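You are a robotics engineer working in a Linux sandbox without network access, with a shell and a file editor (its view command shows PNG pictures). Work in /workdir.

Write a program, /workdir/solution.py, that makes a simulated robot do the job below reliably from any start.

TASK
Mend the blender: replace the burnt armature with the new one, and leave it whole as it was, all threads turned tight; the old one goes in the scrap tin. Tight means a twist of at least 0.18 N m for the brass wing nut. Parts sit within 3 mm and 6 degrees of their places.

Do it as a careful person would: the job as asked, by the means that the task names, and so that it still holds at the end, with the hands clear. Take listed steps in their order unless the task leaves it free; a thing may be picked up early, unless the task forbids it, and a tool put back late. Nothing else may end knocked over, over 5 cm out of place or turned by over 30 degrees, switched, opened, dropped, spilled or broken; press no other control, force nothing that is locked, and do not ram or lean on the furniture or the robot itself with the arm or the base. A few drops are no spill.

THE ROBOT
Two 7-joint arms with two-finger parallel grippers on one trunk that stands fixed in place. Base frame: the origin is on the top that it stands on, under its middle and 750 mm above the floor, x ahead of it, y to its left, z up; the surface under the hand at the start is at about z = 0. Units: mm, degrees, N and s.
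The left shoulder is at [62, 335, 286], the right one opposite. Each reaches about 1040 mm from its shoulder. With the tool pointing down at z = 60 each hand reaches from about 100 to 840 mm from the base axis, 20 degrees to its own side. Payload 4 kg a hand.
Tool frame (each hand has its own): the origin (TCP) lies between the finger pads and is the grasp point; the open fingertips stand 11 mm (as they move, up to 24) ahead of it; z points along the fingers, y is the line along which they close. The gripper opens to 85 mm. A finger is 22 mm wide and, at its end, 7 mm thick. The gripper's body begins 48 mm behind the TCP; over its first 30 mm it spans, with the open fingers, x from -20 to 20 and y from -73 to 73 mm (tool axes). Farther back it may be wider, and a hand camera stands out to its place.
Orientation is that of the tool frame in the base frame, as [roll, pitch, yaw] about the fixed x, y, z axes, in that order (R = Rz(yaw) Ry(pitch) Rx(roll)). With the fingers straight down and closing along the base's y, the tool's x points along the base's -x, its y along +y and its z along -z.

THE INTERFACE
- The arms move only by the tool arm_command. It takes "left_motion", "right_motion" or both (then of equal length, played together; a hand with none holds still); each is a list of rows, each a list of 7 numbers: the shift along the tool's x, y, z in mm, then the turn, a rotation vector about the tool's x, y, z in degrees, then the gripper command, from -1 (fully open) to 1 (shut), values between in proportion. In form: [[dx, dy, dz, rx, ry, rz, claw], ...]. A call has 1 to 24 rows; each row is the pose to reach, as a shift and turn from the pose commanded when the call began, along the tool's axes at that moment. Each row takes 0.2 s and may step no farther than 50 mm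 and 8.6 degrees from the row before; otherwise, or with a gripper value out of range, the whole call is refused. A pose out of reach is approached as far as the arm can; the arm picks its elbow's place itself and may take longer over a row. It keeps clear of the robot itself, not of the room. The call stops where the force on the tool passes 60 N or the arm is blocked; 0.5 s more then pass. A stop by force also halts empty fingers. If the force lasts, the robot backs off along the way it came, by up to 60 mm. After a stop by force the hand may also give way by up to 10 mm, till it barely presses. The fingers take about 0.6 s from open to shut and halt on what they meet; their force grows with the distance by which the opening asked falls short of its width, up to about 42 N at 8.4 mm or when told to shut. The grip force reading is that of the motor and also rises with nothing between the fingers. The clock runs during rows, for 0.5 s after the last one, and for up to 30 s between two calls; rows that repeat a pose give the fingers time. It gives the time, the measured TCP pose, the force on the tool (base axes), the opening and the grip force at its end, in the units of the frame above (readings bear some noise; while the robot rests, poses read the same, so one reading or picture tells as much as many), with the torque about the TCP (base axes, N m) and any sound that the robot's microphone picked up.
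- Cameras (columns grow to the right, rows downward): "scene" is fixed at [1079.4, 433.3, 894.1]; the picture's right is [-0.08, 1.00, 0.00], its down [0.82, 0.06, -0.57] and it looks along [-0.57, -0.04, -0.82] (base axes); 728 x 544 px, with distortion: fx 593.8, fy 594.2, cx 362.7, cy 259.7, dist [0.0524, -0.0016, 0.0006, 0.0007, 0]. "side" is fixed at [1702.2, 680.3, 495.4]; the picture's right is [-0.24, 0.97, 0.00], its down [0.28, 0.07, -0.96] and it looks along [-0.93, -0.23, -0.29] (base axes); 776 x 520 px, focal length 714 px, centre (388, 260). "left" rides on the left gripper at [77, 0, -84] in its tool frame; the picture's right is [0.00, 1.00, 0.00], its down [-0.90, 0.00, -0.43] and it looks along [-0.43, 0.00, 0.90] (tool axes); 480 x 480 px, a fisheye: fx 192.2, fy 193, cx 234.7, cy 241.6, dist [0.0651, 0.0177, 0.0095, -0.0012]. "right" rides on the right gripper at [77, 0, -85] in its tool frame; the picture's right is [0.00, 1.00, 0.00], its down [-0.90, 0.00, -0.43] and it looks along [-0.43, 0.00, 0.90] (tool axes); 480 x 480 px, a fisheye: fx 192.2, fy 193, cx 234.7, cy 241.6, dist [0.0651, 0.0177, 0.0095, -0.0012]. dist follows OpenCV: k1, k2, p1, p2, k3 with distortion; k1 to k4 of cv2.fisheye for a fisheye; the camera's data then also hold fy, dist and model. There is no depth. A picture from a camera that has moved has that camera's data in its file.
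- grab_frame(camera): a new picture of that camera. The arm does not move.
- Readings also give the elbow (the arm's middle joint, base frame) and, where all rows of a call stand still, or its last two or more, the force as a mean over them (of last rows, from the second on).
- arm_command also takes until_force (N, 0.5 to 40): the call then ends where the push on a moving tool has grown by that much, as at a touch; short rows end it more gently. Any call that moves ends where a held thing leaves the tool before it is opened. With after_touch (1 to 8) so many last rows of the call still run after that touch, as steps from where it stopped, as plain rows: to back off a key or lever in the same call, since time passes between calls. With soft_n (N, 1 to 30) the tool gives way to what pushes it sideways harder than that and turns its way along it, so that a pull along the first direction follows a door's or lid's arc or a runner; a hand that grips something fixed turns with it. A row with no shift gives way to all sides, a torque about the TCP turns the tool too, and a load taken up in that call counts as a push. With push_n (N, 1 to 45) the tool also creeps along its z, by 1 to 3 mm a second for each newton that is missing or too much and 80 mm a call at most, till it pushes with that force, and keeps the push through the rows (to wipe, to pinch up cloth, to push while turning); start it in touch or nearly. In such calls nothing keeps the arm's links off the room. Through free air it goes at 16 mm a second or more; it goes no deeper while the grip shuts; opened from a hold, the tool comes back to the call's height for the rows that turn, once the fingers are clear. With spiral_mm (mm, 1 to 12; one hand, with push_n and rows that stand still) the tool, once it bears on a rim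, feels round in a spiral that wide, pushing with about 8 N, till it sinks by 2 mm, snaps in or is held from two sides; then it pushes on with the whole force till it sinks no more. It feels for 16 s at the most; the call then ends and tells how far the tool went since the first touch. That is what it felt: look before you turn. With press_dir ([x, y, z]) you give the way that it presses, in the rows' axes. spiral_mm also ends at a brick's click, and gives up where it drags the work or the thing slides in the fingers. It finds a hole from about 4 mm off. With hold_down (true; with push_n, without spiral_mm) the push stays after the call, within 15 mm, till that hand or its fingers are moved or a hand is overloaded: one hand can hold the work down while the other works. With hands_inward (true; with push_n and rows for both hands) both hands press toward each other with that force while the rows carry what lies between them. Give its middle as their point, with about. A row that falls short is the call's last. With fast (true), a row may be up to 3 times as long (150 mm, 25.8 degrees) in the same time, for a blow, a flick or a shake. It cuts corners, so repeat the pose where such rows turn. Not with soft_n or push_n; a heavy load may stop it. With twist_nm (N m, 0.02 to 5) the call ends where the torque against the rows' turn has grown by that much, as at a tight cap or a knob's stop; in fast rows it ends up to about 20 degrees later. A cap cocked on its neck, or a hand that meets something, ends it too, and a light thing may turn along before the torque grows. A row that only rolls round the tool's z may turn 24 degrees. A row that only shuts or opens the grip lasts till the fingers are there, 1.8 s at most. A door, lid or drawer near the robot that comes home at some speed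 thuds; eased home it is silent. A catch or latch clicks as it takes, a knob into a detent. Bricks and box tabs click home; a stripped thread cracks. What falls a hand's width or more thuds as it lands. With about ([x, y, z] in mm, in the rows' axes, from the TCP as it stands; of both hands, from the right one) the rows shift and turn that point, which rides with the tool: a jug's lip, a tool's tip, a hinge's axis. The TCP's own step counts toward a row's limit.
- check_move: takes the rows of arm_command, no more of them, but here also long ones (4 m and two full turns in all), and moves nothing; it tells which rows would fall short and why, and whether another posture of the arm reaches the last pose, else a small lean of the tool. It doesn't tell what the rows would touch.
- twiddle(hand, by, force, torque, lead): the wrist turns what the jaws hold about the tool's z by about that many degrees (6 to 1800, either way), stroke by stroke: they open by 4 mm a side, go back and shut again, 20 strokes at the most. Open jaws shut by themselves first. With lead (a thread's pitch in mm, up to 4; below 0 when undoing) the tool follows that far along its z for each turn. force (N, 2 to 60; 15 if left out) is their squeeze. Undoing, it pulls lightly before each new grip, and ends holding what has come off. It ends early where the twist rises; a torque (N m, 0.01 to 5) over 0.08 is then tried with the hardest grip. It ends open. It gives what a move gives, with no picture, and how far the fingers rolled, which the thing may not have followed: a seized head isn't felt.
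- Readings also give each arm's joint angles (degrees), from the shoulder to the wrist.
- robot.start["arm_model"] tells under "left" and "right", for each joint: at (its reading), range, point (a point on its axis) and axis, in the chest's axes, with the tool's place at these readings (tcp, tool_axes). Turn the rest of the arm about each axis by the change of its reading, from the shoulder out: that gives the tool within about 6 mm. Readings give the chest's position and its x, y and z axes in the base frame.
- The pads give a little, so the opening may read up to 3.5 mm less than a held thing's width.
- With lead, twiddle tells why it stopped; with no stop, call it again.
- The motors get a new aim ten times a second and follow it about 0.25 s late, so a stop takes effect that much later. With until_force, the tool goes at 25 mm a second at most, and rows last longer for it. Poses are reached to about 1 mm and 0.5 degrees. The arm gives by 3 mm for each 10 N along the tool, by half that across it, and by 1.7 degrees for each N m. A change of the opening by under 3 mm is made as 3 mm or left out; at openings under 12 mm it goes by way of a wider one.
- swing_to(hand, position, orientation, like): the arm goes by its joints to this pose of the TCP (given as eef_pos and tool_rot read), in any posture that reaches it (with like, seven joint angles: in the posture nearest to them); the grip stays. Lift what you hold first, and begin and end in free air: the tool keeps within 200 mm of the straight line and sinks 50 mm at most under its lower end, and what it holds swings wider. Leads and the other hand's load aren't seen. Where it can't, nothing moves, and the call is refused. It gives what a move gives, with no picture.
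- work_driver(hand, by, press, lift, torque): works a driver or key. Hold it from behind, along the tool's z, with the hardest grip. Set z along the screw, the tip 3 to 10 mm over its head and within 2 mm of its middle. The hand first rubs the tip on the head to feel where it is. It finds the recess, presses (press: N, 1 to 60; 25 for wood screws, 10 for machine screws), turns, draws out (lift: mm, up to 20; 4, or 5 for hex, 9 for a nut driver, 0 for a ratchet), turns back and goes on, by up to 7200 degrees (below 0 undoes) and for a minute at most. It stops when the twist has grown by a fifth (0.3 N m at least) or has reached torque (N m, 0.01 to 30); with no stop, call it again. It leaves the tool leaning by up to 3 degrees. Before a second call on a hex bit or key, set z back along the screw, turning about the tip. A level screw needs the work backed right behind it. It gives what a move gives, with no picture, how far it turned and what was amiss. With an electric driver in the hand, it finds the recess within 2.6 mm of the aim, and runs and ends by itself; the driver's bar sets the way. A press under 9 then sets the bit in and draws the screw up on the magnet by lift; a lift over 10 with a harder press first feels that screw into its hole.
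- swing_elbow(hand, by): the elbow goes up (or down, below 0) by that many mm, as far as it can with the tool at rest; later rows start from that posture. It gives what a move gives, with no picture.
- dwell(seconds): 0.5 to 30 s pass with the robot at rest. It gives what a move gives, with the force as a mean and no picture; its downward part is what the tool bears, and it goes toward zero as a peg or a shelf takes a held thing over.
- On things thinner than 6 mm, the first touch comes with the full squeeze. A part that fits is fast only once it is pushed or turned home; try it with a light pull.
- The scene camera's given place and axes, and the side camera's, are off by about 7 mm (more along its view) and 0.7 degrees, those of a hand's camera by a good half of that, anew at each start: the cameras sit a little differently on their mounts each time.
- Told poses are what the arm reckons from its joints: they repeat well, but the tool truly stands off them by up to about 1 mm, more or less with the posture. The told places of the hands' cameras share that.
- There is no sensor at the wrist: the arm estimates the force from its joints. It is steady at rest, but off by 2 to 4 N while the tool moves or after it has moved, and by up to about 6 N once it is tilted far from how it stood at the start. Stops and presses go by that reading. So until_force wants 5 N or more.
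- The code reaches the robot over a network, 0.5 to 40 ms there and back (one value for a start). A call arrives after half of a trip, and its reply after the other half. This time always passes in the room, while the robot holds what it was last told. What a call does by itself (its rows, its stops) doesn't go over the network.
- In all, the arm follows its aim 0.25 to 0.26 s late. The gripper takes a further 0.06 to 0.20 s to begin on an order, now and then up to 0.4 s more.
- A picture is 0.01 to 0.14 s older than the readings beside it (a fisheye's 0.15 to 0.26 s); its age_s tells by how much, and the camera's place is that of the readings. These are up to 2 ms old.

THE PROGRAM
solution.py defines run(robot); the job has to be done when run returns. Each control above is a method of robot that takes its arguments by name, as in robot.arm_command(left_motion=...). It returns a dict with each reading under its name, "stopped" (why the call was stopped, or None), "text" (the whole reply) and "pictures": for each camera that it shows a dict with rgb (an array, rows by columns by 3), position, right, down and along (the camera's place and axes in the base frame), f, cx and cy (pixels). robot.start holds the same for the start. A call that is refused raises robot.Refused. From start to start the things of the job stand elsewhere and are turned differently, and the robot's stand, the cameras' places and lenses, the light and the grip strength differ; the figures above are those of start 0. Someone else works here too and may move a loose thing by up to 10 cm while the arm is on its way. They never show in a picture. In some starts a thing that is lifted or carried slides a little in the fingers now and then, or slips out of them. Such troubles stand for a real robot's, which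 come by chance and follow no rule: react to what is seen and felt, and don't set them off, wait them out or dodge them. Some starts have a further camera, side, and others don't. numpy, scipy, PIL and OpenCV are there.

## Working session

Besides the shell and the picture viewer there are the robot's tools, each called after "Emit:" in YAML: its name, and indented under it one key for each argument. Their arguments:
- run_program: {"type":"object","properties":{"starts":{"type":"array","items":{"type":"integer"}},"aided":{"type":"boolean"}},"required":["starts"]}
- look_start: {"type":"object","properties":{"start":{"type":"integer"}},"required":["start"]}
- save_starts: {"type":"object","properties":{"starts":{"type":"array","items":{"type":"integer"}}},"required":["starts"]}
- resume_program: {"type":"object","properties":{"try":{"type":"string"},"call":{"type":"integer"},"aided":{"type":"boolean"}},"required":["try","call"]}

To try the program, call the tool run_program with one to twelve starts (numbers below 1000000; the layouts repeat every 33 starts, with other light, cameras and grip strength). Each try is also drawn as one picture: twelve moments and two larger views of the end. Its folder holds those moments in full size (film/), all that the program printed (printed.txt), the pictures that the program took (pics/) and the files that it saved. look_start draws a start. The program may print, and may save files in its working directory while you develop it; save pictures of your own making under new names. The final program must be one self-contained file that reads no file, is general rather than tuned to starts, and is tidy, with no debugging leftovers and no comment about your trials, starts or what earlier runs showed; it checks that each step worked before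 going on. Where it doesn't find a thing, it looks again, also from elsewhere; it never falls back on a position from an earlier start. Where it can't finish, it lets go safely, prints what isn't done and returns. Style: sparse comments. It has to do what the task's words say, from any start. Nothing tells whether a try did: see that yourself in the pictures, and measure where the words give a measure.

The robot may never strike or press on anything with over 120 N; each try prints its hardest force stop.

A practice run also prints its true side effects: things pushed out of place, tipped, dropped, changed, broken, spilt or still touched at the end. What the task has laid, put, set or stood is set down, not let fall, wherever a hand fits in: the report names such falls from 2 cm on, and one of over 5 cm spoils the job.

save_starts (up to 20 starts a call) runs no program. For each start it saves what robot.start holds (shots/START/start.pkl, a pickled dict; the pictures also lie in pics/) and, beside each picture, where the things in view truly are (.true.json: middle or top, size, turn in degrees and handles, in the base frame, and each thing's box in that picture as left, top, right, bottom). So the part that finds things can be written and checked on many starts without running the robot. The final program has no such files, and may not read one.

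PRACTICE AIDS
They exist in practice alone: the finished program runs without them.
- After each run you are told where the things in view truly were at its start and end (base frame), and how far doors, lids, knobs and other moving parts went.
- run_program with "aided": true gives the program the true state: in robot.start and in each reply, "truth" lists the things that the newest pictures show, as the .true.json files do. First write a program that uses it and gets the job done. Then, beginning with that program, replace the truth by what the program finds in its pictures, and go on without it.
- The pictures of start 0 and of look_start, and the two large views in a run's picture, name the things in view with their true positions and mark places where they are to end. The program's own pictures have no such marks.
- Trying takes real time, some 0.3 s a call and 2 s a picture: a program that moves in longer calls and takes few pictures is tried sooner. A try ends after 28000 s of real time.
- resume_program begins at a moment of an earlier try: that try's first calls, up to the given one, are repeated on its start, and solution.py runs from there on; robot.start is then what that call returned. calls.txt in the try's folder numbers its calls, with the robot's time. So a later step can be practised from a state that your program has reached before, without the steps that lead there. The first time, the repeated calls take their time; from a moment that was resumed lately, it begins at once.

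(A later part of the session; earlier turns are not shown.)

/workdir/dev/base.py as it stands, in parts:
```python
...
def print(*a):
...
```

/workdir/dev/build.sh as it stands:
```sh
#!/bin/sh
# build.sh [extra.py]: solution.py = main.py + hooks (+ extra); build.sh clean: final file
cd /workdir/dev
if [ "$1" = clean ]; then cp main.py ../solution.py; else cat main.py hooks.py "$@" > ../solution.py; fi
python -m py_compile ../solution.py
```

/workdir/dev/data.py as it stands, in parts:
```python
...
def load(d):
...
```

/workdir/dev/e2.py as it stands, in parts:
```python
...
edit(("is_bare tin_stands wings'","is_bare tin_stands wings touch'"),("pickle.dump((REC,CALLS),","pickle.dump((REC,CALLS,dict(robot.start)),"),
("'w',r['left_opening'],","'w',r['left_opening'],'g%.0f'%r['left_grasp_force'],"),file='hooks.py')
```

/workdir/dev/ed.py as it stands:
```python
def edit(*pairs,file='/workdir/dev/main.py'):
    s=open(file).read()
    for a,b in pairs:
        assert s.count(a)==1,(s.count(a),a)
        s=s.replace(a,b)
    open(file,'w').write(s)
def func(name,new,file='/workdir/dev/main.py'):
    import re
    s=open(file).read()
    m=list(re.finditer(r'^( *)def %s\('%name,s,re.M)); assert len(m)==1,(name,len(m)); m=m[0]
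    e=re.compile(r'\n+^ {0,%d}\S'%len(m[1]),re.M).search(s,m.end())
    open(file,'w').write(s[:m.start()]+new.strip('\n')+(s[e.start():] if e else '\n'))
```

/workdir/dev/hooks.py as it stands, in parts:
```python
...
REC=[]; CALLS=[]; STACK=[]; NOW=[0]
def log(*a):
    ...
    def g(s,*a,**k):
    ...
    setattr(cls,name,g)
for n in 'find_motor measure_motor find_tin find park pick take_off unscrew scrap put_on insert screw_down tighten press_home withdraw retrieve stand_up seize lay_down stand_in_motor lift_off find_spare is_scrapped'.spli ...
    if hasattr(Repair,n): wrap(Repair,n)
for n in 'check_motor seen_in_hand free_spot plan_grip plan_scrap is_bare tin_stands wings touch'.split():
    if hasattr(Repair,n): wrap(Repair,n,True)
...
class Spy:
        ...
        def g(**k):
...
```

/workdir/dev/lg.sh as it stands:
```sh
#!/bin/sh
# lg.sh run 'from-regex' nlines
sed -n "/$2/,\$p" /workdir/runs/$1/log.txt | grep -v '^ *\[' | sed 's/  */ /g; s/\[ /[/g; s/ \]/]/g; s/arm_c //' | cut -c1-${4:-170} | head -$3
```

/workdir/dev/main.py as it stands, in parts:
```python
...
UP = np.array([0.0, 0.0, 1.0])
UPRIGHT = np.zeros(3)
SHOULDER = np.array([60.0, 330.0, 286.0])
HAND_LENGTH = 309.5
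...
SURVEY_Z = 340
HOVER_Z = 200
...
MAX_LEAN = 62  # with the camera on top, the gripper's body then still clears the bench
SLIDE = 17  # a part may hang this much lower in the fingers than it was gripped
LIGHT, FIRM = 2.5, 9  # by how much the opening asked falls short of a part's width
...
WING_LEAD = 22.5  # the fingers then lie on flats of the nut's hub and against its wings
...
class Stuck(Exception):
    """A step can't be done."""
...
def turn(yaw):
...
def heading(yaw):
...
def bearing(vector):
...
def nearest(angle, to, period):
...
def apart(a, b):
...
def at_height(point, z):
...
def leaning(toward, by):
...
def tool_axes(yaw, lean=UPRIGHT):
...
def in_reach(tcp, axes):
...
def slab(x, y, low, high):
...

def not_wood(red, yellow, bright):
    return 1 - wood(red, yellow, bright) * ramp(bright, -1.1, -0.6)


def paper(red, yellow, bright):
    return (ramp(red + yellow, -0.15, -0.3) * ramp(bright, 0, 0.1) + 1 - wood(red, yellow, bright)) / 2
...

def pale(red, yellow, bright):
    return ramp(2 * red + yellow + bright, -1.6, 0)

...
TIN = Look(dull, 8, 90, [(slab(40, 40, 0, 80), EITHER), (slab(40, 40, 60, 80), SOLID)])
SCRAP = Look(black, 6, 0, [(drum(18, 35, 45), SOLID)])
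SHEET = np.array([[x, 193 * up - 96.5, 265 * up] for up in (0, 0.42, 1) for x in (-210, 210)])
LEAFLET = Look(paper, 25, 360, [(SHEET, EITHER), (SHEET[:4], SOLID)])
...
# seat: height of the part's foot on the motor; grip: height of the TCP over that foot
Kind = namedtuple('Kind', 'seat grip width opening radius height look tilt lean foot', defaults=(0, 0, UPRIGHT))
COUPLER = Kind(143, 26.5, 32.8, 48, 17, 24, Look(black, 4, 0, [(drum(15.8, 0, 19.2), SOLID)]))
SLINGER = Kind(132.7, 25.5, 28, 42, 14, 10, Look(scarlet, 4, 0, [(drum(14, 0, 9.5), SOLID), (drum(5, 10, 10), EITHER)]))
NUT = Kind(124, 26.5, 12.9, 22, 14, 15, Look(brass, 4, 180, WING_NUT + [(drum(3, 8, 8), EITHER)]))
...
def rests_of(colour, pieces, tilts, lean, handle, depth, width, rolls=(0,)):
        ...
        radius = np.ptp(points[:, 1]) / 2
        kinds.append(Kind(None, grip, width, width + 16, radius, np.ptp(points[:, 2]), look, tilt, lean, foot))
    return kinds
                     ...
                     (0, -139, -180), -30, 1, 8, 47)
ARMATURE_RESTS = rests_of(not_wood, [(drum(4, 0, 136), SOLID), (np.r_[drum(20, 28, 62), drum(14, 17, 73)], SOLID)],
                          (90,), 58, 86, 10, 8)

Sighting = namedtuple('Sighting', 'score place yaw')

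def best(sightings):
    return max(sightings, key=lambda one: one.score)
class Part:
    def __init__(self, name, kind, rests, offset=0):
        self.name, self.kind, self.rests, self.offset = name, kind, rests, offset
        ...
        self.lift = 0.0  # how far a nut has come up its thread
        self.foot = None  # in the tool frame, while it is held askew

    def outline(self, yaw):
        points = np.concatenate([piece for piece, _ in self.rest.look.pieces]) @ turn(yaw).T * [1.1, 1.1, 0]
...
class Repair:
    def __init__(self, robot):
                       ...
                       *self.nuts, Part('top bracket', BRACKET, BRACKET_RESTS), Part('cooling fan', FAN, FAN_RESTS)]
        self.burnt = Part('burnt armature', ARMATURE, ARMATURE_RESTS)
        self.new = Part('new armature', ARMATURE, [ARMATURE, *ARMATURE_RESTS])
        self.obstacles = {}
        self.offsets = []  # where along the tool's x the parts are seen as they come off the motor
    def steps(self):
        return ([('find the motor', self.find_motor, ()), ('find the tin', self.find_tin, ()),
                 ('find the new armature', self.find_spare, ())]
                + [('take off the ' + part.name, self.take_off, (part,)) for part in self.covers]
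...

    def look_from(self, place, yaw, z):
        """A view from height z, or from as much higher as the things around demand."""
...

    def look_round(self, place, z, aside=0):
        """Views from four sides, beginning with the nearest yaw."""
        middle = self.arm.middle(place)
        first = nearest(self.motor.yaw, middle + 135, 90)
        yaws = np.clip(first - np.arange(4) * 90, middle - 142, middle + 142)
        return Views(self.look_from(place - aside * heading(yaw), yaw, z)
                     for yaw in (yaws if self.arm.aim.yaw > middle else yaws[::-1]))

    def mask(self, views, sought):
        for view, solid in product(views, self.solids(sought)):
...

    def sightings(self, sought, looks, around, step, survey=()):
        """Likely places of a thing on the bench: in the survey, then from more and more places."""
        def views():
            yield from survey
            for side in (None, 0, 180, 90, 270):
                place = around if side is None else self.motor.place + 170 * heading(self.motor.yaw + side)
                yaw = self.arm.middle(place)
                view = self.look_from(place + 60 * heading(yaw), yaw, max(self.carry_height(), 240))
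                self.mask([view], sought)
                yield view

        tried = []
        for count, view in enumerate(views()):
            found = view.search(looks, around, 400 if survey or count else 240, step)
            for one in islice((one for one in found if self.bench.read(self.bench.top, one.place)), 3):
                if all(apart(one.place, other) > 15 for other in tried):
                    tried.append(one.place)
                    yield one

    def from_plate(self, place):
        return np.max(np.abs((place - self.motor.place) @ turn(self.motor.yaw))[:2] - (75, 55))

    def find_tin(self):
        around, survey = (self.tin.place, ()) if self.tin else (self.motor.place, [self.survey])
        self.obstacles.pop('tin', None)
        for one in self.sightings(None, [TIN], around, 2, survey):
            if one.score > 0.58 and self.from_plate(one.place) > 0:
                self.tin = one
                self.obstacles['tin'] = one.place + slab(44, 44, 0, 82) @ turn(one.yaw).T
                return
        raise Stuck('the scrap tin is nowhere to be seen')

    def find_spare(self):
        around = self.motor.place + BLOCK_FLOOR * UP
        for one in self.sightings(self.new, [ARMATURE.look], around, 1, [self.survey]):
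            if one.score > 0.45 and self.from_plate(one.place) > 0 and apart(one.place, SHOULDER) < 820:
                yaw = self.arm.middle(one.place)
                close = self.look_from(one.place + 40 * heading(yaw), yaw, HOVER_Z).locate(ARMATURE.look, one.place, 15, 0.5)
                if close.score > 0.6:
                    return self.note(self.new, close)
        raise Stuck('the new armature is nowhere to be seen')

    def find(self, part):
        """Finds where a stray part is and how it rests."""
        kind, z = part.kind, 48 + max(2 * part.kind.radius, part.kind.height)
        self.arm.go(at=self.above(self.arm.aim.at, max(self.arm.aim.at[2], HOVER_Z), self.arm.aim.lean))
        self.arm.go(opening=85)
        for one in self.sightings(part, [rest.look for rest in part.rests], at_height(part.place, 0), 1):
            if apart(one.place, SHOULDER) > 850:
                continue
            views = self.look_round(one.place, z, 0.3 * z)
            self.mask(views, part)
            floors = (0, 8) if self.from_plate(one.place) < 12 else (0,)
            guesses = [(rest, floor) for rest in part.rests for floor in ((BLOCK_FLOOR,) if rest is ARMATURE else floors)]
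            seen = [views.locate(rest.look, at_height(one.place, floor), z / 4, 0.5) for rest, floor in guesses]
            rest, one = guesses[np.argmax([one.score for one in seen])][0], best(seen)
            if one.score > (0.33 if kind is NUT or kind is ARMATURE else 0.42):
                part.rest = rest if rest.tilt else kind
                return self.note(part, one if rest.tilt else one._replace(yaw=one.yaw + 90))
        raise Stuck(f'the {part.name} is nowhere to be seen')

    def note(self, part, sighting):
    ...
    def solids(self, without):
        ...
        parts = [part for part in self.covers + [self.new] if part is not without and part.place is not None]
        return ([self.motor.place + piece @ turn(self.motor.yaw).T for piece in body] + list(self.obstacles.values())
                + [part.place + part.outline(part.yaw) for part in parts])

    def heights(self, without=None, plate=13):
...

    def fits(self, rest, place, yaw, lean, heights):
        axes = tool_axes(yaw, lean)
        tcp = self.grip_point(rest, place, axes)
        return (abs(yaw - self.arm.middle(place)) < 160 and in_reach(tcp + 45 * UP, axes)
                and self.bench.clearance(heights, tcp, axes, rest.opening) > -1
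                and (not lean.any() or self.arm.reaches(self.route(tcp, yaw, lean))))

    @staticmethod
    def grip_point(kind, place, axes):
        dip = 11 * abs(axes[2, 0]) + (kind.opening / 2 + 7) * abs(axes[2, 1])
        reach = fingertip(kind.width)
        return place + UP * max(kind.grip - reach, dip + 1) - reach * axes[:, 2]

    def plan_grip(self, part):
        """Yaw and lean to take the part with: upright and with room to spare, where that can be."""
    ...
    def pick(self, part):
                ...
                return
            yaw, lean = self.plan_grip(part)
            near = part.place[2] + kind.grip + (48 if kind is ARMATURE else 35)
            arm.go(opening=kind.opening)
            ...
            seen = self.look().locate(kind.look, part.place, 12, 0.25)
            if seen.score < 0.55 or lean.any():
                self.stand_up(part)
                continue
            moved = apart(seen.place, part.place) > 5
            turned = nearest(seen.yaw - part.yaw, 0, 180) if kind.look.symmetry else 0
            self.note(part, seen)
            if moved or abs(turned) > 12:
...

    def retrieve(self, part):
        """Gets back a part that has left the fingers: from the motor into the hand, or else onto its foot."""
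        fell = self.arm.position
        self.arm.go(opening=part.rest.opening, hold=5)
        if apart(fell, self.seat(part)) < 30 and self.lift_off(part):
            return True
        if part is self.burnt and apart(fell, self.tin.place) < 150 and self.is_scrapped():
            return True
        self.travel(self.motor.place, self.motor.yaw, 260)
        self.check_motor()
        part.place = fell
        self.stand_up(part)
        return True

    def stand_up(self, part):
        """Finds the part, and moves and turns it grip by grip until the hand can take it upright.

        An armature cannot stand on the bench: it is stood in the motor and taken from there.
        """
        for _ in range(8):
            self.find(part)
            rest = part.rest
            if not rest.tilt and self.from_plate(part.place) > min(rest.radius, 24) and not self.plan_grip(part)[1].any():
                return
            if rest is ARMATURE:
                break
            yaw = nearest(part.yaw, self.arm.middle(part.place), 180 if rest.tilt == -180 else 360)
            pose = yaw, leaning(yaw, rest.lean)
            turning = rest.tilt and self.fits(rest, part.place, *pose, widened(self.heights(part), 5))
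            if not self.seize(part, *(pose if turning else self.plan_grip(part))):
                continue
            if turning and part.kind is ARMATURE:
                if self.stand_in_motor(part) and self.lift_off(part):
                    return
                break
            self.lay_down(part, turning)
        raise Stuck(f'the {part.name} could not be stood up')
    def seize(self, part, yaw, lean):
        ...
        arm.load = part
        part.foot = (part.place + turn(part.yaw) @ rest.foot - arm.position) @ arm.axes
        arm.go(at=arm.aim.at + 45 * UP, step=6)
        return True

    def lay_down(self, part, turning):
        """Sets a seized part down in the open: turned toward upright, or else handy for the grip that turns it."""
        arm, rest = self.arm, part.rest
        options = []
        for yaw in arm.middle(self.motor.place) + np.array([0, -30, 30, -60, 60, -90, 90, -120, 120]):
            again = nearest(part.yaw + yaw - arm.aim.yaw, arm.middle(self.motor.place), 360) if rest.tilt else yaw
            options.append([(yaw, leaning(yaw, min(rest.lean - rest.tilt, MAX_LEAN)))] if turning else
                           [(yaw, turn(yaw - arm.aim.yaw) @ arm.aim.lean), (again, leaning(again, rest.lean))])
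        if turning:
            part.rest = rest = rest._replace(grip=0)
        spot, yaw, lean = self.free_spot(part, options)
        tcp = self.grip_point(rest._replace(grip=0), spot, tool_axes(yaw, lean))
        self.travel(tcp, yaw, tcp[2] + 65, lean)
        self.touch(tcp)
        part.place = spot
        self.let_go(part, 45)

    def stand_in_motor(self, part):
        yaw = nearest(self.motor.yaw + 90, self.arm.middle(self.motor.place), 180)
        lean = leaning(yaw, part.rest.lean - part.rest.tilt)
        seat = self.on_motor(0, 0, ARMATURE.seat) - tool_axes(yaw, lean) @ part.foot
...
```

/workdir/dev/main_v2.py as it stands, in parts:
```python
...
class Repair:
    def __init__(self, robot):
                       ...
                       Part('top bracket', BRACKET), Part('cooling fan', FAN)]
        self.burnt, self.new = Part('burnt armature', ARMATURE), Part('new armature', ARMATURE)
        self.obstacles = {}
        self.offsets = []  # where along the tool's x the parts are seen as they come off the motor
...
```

```bash
cd /workdir/dev && python - <<'E'
from ed import edit, func
edit(
("""def not_wood(red, yellow, bright):
    return 1 - wood(red, yellow, bright) * ramp(bright, -1.1, -0.6)


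""",""),
("""def pale(red, yellow, bright):""","""def dark(red, yellow, bright):
    return ramp(bright, -0.35, -0.55)


def pale(red, yellow, bright):"""),
("""SCRAP = Look(black, 6, 0, [(drum(18, 35, 45), SOLID)])
""",""),
("""look tilt lean foot', defaults=(0, 0, UPRIGHT))""","""look tilt lean', defaults=(0, 0))"""),
("SLINGER = Kind(132.7, 25.5, 28, 42,","SLINGER = Kind(132.7, 25.5, 26.3, 42,"),
("""ARMATURE_RESTS = rests_of(not_wood, [(drum(4, 0, 136), SOLID), (np.r_[drum(20, 28, 62), drum(14, 17, 73)], SOLID)],
                          (90,), 58, 86, 10, 8)
""",""),
("look, tilt, lean, foot))","look, tilt, lean))"),
("""        self.foot = None  # in the tool frame, while it is held askew
""",""),
("def __init__(self, name, kind, rests, offset=0):","def __init__(self, name, kind, rests=(), offset=0):"),
("""        self.burnt = Part('burnt armature', ARMATURE, ARMATURE_RESTS)
        self.new = Part('new armature', ARMATURE, [ARMATURE, *ARMATURE_RESTS])
""","""        self.burnt, self.new = Part('burnt armature', ARMATURE), Part('new armature', ARMATURE)
"""),
("""SLIDE = 17 ""","""OUTWARD = 38  # with a leaned wrist farther round to the side, the elbow swings out into unseen room
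SLIDE = 17 """),
("""        part.foot = (part.place + turn(part.yaw) @ rest.foot - arm.position) @ arm.axes
""",""),
("""                        self.is_scrapped()
                        return
""","""                        return self.check_scrapped()
"""),
("""            if seen.score < 0.55 or lean.any():
                self.stand_up(part)
""","""            if seen.score < 0.55 or lean.any():
                self.find_spare() if part is self.new else self.stand_up(part)
"""),
)
func('look_from','''
    def viewpoint(self, place, yaw, z):
        """The point over the place at height z, or as much higher as the things around demand."""
        if self.bench:
            heights = widened(self.heights(), 15)
            while self.bench.clearance(heights, self.above(place, z), tool_axes(yaw), self.arm.aim.opening) < 4:
                z += 5
        return self.above(place, z)

    def look_from(self, place, yaw, z):
        point = self.viewpoint(place, yaw, z)
        self.travel(point, yaw, point[2])
        return self.look()
''')
func('look_round','''
    def look_round(self, place, z, aside=0):
        """Views from four sides, beginning with the nearest yaw; a side that is blocked is left out."""
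        middle = self.arm.middle(place)
        first = nearest(self.motor.yaw, middle + 135, 90)
        yaws = np.clip(first - np.arange(4) * 90, middle - 142, middle + 142)
        sides = [(place - aside * heading(yaw), yaw, z) for yaw in (yaws if self.arm.aim.yaw > middle else yaws[::-1])]
        return Views(self.look_from(*side) for side in sides if self.viewpoint(*side)[2] <= SURVEY_Z)
''')
func('sightings','''
    def sightings(self, sought, looks, around, step, survey=()):
        """Likely places of a thing on the bench: in the survey, then from more and more places."""
        def views():
            yield from survey
            for side in (None, 0, 180, 90, 270):
                place = around if side is None else self.motor.place + 170 * heading(self.motor.yaw + side)
                yaw = self.arm.middle(place)
                pose = place + 60 * heading(yaw), yaw, max(self.carry_height(), 240)
                if self.viewpoint(*pose)[2] <= SURVEY_Z:
                    view = self.look_from(*pose)
                    self.mask([view], sought)
                    yield view

        tried = []
        for count, view in enumerate(views()):
            found = view.search(looks, around, 400 if survey or count else 240, step)
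            for one in islice((one for one in found if self.bench.read(self.bench.top, one.place)), 3):
                if all(apart(one.place, other) > 15 for other in tried):
                    tried.append(one.place)
                    yield one
''')
func('find_spare','''
    def find_spare(self):
        first = self.obstacles.pop('block', None) is None
        around = self.motor.place + BLOCK_FLOOR * UP if first else self.block
        for one in self.sightings(self.new, [ARMATURE.look], around, 1, [self.survey] if first else ()):
            if one.score > 0.45 and self.from_plate(one.place) > 0 and apart(one.place, SHOULDER) < 820:
                yaw = self.arm.middle(one.place)
                view = self.look_from(one.place + 40 * heading(yaw), yaw, HOVER_Z)
                close = view.locate(ARMATURE.look, one.place, 15, 0.5)
                if close.score > 0.6:
                    self.block = self.new.place = close.place
                    self.new.yaw = self.motor.yaw
                    self.obstacles['block'] = at_height(self.block, 0) + drum(43, 0, 25)
                    return
        raise Stuck('the new armature is not to be seen in its block')
''')
func('find','''
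    def find(self, part):
        """Finds where a stray part is and how it rests."""
        kind, z = part.kind, 48 + max(2 * part.kind.radius, part.kind.height)
        self.arm.go(at=self.above(self.arm.aim.at, max(self.arm.aim.at[2], HOVER_Z), self.arm.aim.lean))
        self.arm.go(opening=85)
        for one in self.sightings(part, [rest.look for rest in part.rests], at_height(part.place, 0), 1):
            views = apart(one.place, SHOULDER) < 850 and self.look_round(one.place, z, 0.3 * z)
            if not views:
                continue
            self.mask(views, part)
            guesses = list(product(part.rests, (0, 8) if self.from_plate(one.place) < 12 else (0,)))
            seen = [views.locate(rest.look, at_height(one.place, floor), z / 4, 0.5) for rest, floor in guesses]
            rest, one = guesses[np.argmax([one.score for one in seen])][0], best(seen)
            if one.score > (0.33 if kind is NUT else 0.42):
                part.rest = rest if rest.tilt else kind
                return part.note(one if rest.tilt else one._replace(yaw=one.yaw + 90))
        raise Stuck(f'the {part.name} is nowhere to be seen')
''')
func('note','')
edit(("""    def outline(self, yaw):""","""    def note(self, sighting):
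        self.place = sighting.place
        if self.rest.look.symmetry:
            self.yaw = nearest(sighting.yaw, self.yaw, self.rest.look.symmetry)

    def outline(self, yaw):"""),("self.note(part, seen)","part.note(seen)"))
func('fits','''
    def fits(self, rest, place, yaw, lean, heights):
        axes = tool_axes(yaw, lean)
        tcp = self.grip_point(rest, place, axes)
        if not (abs(yaw - self.arm.middle(place)) < 160 and in_reach(tcp + 45 * UP, axes)
                and self.bench.clearance(heights, tcp, axes, rest.opening) > -1):
            return False
        wrist = tcp - HAND_LENGTH * axes[:, 2]
        return not lean.any() or (bearing(wrist - SHOULDER) < OUTWARD
                                  and self.bench.read(heights, grid(wrist, 10, 10)).max() < wrist[2] - 50
                                  and self.arm.reaches(self.route(tcp, yaw, lean)))
''')
func('plan_grip','''
    def grips(self, part, period):
        """Yaws and leans to take the part with: first upright and with room to spare."""
        rest = part.rest
        yaws = part.yaw - WING_LEAD * (rest is NUT) + np.array(sorted(range(-720, 721, period), key=abs))
        yaws = yaws[abs(yaws - self.arm.middle(part.place)) < 180]
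        home = bearing(SHOULDER - part.place)
        for plate in (13, 0):
            heights = self.heights(part, plate)
            for by, margin in ((0, 10), (0, 5), (8, 5), (16, 5), (0, 0), (8, 0), (16, 0), (25, 0), (35, 0)):
                wide = widened(heights, margin)
                for toward, yaw in product((0, 45, -45, 90, -90, 135, -135, 180) if by else (0,), yaws):
                    if self.fits(rest, part.place, yaw, leaning(home + toward, by), wide):
                        yield yaw, leaning(home + toward, by)

    def plan_grip(self, part):
        return next(self.grips(part, 180 if part.rest.look.symmetry else 15), None)

    def plan_turn(self, part):
        """The yaw and lean of a grip from which a lying part can be turned toward upright."""
        rest, middle = part.rest, self.arm.middle(part.place)
        period = 360 if rest.tilt % 180 else part.kind.look.symmetry or 30
        heights = widened(self.heights(part), 5)
        yaws = nearest(part.yaw, middle, period) + np.array(sorted(range(-360, 361, period), key=abs))
        poses = ((yaw, leaning(yaw, rest.lean)) for yaw in yaws)
        return next((pose for pose in poses if self.fits(rest, part.place, *pose, heights)), None)
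''')
func('retrieve','''
    def retrieve(self, part):
        """Gets back a part that has left the fingers: from the motor into the hand, or else onto its foot."""
        fell = self.arm.position
        self.arm.go(opening=part.rest.opening, hold=5)
        if apart(fell, self.seat(part)) < 30 and self.lift_off(part):
            return True
        self.travel(self.motor.place, self.motor.yaw, 260)
        self.check_motor()
        if part is self.burnt:
            self.check_scrapped()
        elif part is self.new:
            self.find_spare()
        else:
            part.place = fell
            self.stand_up(part)
        return True
''')
func('stand_up','''
    def stand_up(self, part):
        """Finds the part, and moves and turns it grip by grip until the hand can take it upright."""
        for _ in range(9):
            self.find(part)
            rest = part.rest
            turning = self.plan_turn(part) if rest.tilt else None
            pose = turning or self.plan_grip(part)
            if pose and not rest.tilt and not pose[1].any() and self.from_plate(part.place) > min(rest.radius, 24):
                return
            if not pose and rest.radius < 30:
                part.rest = rest._replace(opening=2 * rest.radius + 14)
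                pose = next(self.grips(part, 15), None)
            if not pose:
                raise Stuck(f'the hand cannot get at the {part.name}')
            if self.seize(part, *pose):
                self.lay_down(part, bool(turning))
        raise Stuck(f'the {part.name} could not be stood up')
''')
func('lay_down','''
    def lay_down(self, part, turning):
        """Sets a seized part down in the open: turned toward upright, or else handy for the grip that turns it."""
        arm, rest, middle = self.arm, part.rest, self.arm.middle(self.motor.place)
        options = []
        for yaw in middle + np.array([0, -30, 30, -60, 60, -90, 90, -120, 120]):
            again = nearest(part.yaw + yaw - arm.aim.yaw, middle, 360 if rest.tilt % 180 else 180)
            if turning:
                options.append([(yaw, leaning(yaw, min(rest.lean - rest.tilt, MAX_LEAN)))])
            elif abs(again - middle) < 125:
                options.append([(yaw, turn(yaw - arm.aim.yaw) @ arm.aim.lean), (again, leaning(again, rest.lean))])
        if turning:
            part.rest = rest = rest._replace(grip=0)
        spot, yaw, lean = self.free_spot(part, options)
        tcp = self.grip_point(rest._replace(grip=0), spot, tool_axes(yaw, lean))
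        self.travel(tcp, yaw, tcp[2] + 65, lean)
        self.touch(tcp)
        part.place = spot
        self.let_go(part, 45)
''')
func('stand_in_motor','')
func('is_scrapped','''
    def check_scrapped(self):
        """The dark armature has to hide the middle of the tin's bright floor."""
        self.obstacles['scrap'] = self.tin.place + drum(70, 100, 125)
        for yaw in self.arm.middle(self.tin.place) + np.array([0, 45]):
            view = self.look_from(self.tin.place + 85 * heading(yaw), yaw, HOVER_Z)
            floor = view.locate(TIN, self.tin.place, 15, 1).place + TIN_FLOOR * UP
            if view.sample(dark, grid(floor, 12, 1))[0].mean() > 0.3:
                return
        raise Stuck('the burnt armature is not in the tin')
''')
edit(("""            yaw, lean = self.plan_grip(part)
            near =""","""            yaw, lean = self.plan_grip(part) or (None, UP)
            near ="""))
import re
s=open('main.py').read(); s=re.sub(r'\n\n\n+(    (def|#|@))',r'\n\n\1',s); open('main.py','w').write(s)
E
grep -n 'def pick' -A22 main.py; /workdir/dev/lg.sh 022_start30 'take_off second wing nut' 400 250 | grep -m2 -E 'free_spot|is_bare' | cut -c1-60,200-
```

```text
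960:    def pick(self, part):
961-        """Takes the part from the bench, and takes it anew until it sits true in the fingers."""
962-        arm, kind = self.arm, part.kind
963-        bias = np.clip(np.median([offset for offset in self.offsets if np.isfinite(offset)] or 0), -2.5, 2.5)
964-        for attempt in range(8):
965-            if arm.load:
966-                return
967-            yaw, lean = self.plan_grip(part) or (None, UP)
968-            near = part.place[2] + kind.grip + (48 if kind is ARMATURE else 35)
969-            arm.go(opening=kind.opening)
970-            self.travel(self.grip_point(kind, part.place, tool_axes(yaw, lean)), yaw, near, lean)
971-            seen = self.look().locate(kind.look, part.place, 12, 0.25)
972-            if seen.score < 0.55 or lean.any():
973-                self.find_spare() if part is self.new else self.stand_up(part)
974-                continue
975-            moved = apart(seen.place, part.place) > 5
976-            turned = nearest(seen.yaw - part.yaw, 0, 180) if kind.look.symmetry else 0
977-            part.note(seen)
978-            if moved or abs(turned) > 12:
979-                continue
980-            tcp = part.place + bias * heading(yaw) + kind.grip * UP
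981-            arm.go(at=at_height(tcp, near), yaw=yaw + turned, hold=1)
982-            arm.go(at=tcp, step=5, hold=1, until_force=12)
 386.3 = free_spot second wing nut (((247.65,[0. 0. 0.]),(20)),((427.65,[0. 0. 0.]),(382.65,[0. 0. 0.]))) ([629
 389.2 = is_bare [629.6 634.7 0.] 14 True
```

```bash
cd /workdir/dev && python - <<'E'
from ed import edit, func
edit(
("""            yaw, lean = self.plan_grip(part) or (None, UP)
            near = part.place[2] + kind.grip + (48 if kind is ARMATURE else 35)
            arm.go(opening=kind.opening)
            self.travel(self.grip_point(kind, part.place, tool_axes(yaw, lean)), yaw, near, lean)
            seen = self.look().locate(kind.look, part.place, 12, 0.25)
            if seen.score < 0.55 or lean.any():
""","""            near = part.place[2] + kind.grip + (48 if kind is ARMATURE else 35)
            seen = self.approach(part, near)
            if not seen:
"""),
("""            tcp = part.place + bias * heading(yaw) + kind.grip * UP
            arm.go(at=at_height(tcp, near), yaw=yaw + turned, hold=1)
""","""            tcp = part.place + bias * heading(arm.aim.yaw) + kind.grip * UP
            arm.go(at=at_height(tcp, near), yaw=arm.aim.yaw + turned, hold=1)
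"""),
("""    def pick(self, part):""",'''    def approach(self, part, z):
        """Brings the upright hand over the part and looks; None if it isn't there or the hand doesn't fit."""
        pose = self.plan_grip(part)
        if not pose or pose[1].any():
            return None
        self.arm.go(opening=part.kind.opening)
        self.travel(part.place, pose[0], z)
        seen = self.look().locate(part.kind.look, part.place, 12, 0.25)
        return seen if seen.score > 0.55 else None

    def pick(self, part):'''),
("""        self.obstacles.pop('tin', None)
""","""        self.obstacles.pop('tin', None)
"""),
("self.sightings(None, [TIN]","self.sightings(self.burnt, [TIN]"),
("""slab(44, 44, 0, 82) @ turn(one.yaw).T
""","""slab(44, 44, 0, 82) @ turn(one.yaw).T
                self.obstacles[self.burnt] = one.place + drum(70, 100, 125)
"""),
("""        self.obstacles['scrap'] = self.tin.place + drum(70, 100, 125)
""",""),
("""        return ([self.motor.place + piece @ turn(self.motor.yaw).T for piece in body] + list(self.obstacles.values())
""","""        return ([self.motor.place + piece @ turn(self.motor.yaw).T for piece in body]
                + [solid for key, solid in self.obstacles.items() if key is not without]
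"""),
)
edit(("stand_in_motor lift_off find_spare is_scrapped","lift_off find_spare check_scrapped"),("plan_grip plan_scrap","plan_grip plan_turn plan_scrap"),file='hooks.py')
E
cat t31.py | head -20; cat > t43.py <<'E'
from t31 import *
import time
class FR:
    start=dict(left_eef_pos=[408,475,337],left_tool_rot=[-180,0,-180],**{'left_joint angles':[0,0,0,0,0,0,-143]})
    def check_move(s,**k): return dict(text='')
print(type(S), len(S))
E
python t43.py
```

```text
from data import *
import main as M
from main import *
from t16 import view
from replay import replay
import pickle,os
if not os.path.exists('surveys.pkl'):
    S={}
    for d in runs('017')+runs('019')+runs('020'):
        rec=load(d); x=pickle.load(open(d+'/rec.pkl','rb'))
        T=[t for r in rec[:6] for t in (r['truth'] or []) if 'leaflet' in t['name']]
        high=[r for r in rec[:14] if abs(r['pose'][0][2]-340)<3][-4:]
        if T: S[d]=(high,rec[-1]['mount'],T[0])
    pickle.dump(S,open('surveys.pkl','wb'))
S=pickle.load(open('surveys.pkl','rb'))
if __name__=='__main__':
  print(len(S)); ims=[]
  for d in list(S)[::9][:2]:
    high,mount,t=S[d]
    for r in high:
<class 'dict'> 36
```

```bash
cd /workdir/dev && python - <<'E'
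from ed import edit, func
edit(("def solids(self, without):","def solids(self, *without):"),
("if part is not without and part.place","if part not in without and part.place"),
("if key is not without]","if key not in without]"),
("product(views, self.solids(sought))","product(views, self.solids(sought, self.burnt))"))
E
cat > t43.py <<'E'
from t31 import *
import time,sys,collections
class FR:
    start=dict(left_eef_pos=[408,475,337],left_tool_rot=[-180,0,-180],**{'left_joint angles':[0,0,0,0,0,0,-143]})
    def check_move(s,**k): return dict(text='')
rng=np.random.default_rng(0)
def job(d):
    high,mount,t=S[d]; J=Repair(FR()); J.motor=Sighting(1,np.array([595,494,0.]),-135)
    J.bench=Bench(J.motor.place,Views(view(r,mount) for r in high))
    J.tin=Sighting(1,np.array([771,657,0.]),45); J.obstacles['tin']=J.tin.place+slab(44,44,0,82)@turn(45).T; J.obstacles[J.burnt]=J.tin.place+drum(70,100,125)
    a=[t for r in high for t in r['truth'] if t['name']=='new armature'][0]; J.block=J.new.place=at_height(a['centre'],10); J.obstacles['block']=at_height(J.block,0)+drum(43,0,25)
    return J
class Sim(Repair):
    def find(s,p): s.n+=1; p.rest=s.state[0]; p.place=s.state[1]; p.yaw=s.state[2]
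    def seize(s,p,yaw,lean): s.arm.aim=Aim(p.place+70*UP,yaw,lean,0); s.g=(yaw,lean); s.arm.load=p; return True
    def travel(s,tcp,yaw,z=None,lean=UPRIGHT): s.arm.aim=Aim(tcp,yaw,lean,0)
    def touch(s,t): return 0
    def is_bare(s,*a): return True
    def seen_in_hand(s,*a): return 0
    def let_go(s,p,r): s.arm.load=None
    def lay_down(s,p,turning):
        r,_,y=s.state; Repair.lay_down(s,p,turning)
        if turning:
            t=r.tilt+np.linalg.norm(s.arm.aim.lean)-r.lean
            s.state=(p.kind if t>-40 else min(p.rests[1:],key=lambda q:abs(q.tilt-t)),p.place,s.arm.aim.yaw)
            if p.kind is FAN and t>-100: s.state=(p.kind,)+s.state[1:]
        else: s.state=(r,p.place,y+s.arm.aim.yaw-s.g[0])
if __name__=='__main__':
  C=collections.Counter()
  for d in list(S)[int(sys.argv[1])::6]:
    J=job(d); J.__class__=Sim; J.arm.go=lambda **k:True
    for p in J.covers:
        J.arm.aim=Aim(J.seat(p),J.stroke()[1] if p.kind is NUT else -135,UPRIGHT,20); p.yaw=J.arm.aim.yaw-22.5*(p.kind is NUT); J.park(p)
    for k in range(12):
        p=J.covers[k%6]; keep=p.place,p.yaw; H=widened(J.heights(p,0),5)
        while True:
            r=p.rests[rng.integers(len(p.rests))]; r=r if r.tilt else p.kind; p.rest=r
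            q=J.motor.place+rng.uniform(50,200)*heading(rng.uniform(0,360)); y=rng.uniform(-300,60)
            if J.bench.read(H,q+p.outline(y)).max()<1 and (J.bench.read(J.bench.bare,q) or J.from_plate(q)<10): break
        q[2]=8*(J.from_plate(q)<0); J.state=(r,q,y); J.n=0; t0=time.time()
        try: J.stand_up(p); C[(p.name[-7:],r.tilt,J.n)]+=1
        except Stuck as e: print(d[-6:],p.name,r.tilt,'uv',((q-J.motor.place)@turn(45)).round(),'n',J.n,e,'%.0fs'%(time.time()-t0))
        p.place,p.yaw=keep; p.rest=p.kind; J.arm.load=None
  print(sorted(C.items()))
E
(time python t43.py 0) > o0.txt 2>&1 & python t43.py 3; wait; cat o0.txt
```

```text
tart30 top bracket -80 uv [-73. -23.   8.] n 1 the hand cannot get at the top bracket 0s
art105 top bracket -80 uv [  74. -166.    0.] n 2 there is no room on the bench for the top bracket 1s
[(('bracket', -80, 2), 2), (('bracket', -80, 3), 4), (('bracket', 0, 1), 2), (('bracket', 0, 2), 2), (('coupler', -180, 5), 2), (('coupler', -90, 3), 7), (('coupler', 0, 1), 1), (('coupler', 0, 2), 2), (('ing fan', -180, 2), 1), (('ing fan', -180, 3), 1), (('ing fan', -139, 2), 3), (('ing fan', -139, 3), 5), (('ing fan', 0, 1), 2), (('ing nut', -180, 4), 2), (('ing nut', -180, 5), 1), (('ing nut', -128, 4), 4), (('ing nut', -128, 5), 1), (('ing nut', -90, 2), 3), (('ing nut', -90, 3), 9), (('ing nut', -90, 4), 2), (('ing nut', -90, 5), 2), (('slinger', -90, 2), 1), (('slinger', -90, 3), 8), (('slinger', 0, 1), 1), (('slinger', 0, 2), 2)]
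[(('bracket', -80, 2), 1), (('bracket', -80, 3), 3), (('bracket', 0, 1), 5), (('bracket', 0, 2), 3), (('coupler', -180, 4), 1), (('coupler', -180, 5), 3), (('coupler', -90, 2), 3), (('coupler', -90, 3), 3), (('coupler', 0, 2), 2), (('ing fan', -180, 2), 1), (('ing fan', -180, 3), 1), (('ing fan', -139, 2), 1), (('ing fan', -139, 3), 6), (('ing fan', 0, 2), 3), (('ing nut', -180, 4), 1), (('ing nut', -180, 5), 1), (('ing nut', -180, 6), 1), (('ing nut', -180, 7), 1), (('ing nut', -128, 3), 1), (('ing nut', -128, 4), 1), (('ing nut', -128, 5), 2), (('ing nut', -90, 2), 3), (('ing nut', -90, 3), 6), (('ing nut', -90, 4), 5), (('ing nut', 0, 2), 2), (('slinger', -90, 2), 2), (('slinger', -90, 3), 6), (('slinger', 0, 1), 2), (('slinger', 0, 2), 2)]

real	0m20.372s
user	0m19.932s
sys	0m0.194s
```

```bash
cd /workdir/dev && cat > x4.py <<'E'

import zlib
RNG=[None]; PLAN={}; LOST=set()
_send=Arm.send
def send(arm,aims,limits):
    if arm.load and PLAN.get('part') is arm.load:
        dur=0.2*len(aims)+0.5
        if PLAN['t']<dur:
            k=min(int(PLAN['t']/0.2),len(aims)); PLAN.clear()
            aims=aims[:k]+[a._replace(opening=a.opening+7) for a in (aims+[aims[-1]]*3)[k:k+3]]
            log('DROP',arm.load.name,STACK[-1].split()[0],aims[-2].at)
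        else: PLAN['t']-=dur
    return _send(arm,aims,limits)
Arm.send=send
_steps=Repair.steps
def guard(s,f,a):
    part=a[0]
    if RNG[0] is None: RNG[0]=np.random.default_rng(zlib.crc32(s.robot.start['pictures']['left']['rgb'].tobytes()))
    if part.name in LOST: return
    PLAN.clear()
    if part.kind is not ARMATURE: PLAN.update(part=part,t=RNG[0].uniform(1,10.5))
    try: f(*a); log('RESULT ok',part.name)
    except (Stuck,Slipped,s.robot.Refused) as e:
        PLAN.clear(); LOST.add(part.name); s.withdraw(); s.arm.go(lean=UPRIGHT); s.look()
        log('RESULT FAILED',part.name,str(e),[(t['centre'],t['tilt']) for t in REC[-1]['truth'] or [] if part.name.split()[-1] in t['name']])
Repair.steps=lambda s:_steps(s)[:3]+[(n,guard,(s,f,a)) for n,f,a in _steps(s)[3:]]
_ft=Repair.find_tin
def ft(s):
    _ft(s)
    try: s.check_scrapped(); log('EMPTY TIN TAKEN AS FULL')
    except Stuck: pass
Repair.find_tin=ft
E
./build.sh x4.py
```

```text
(no output)
```

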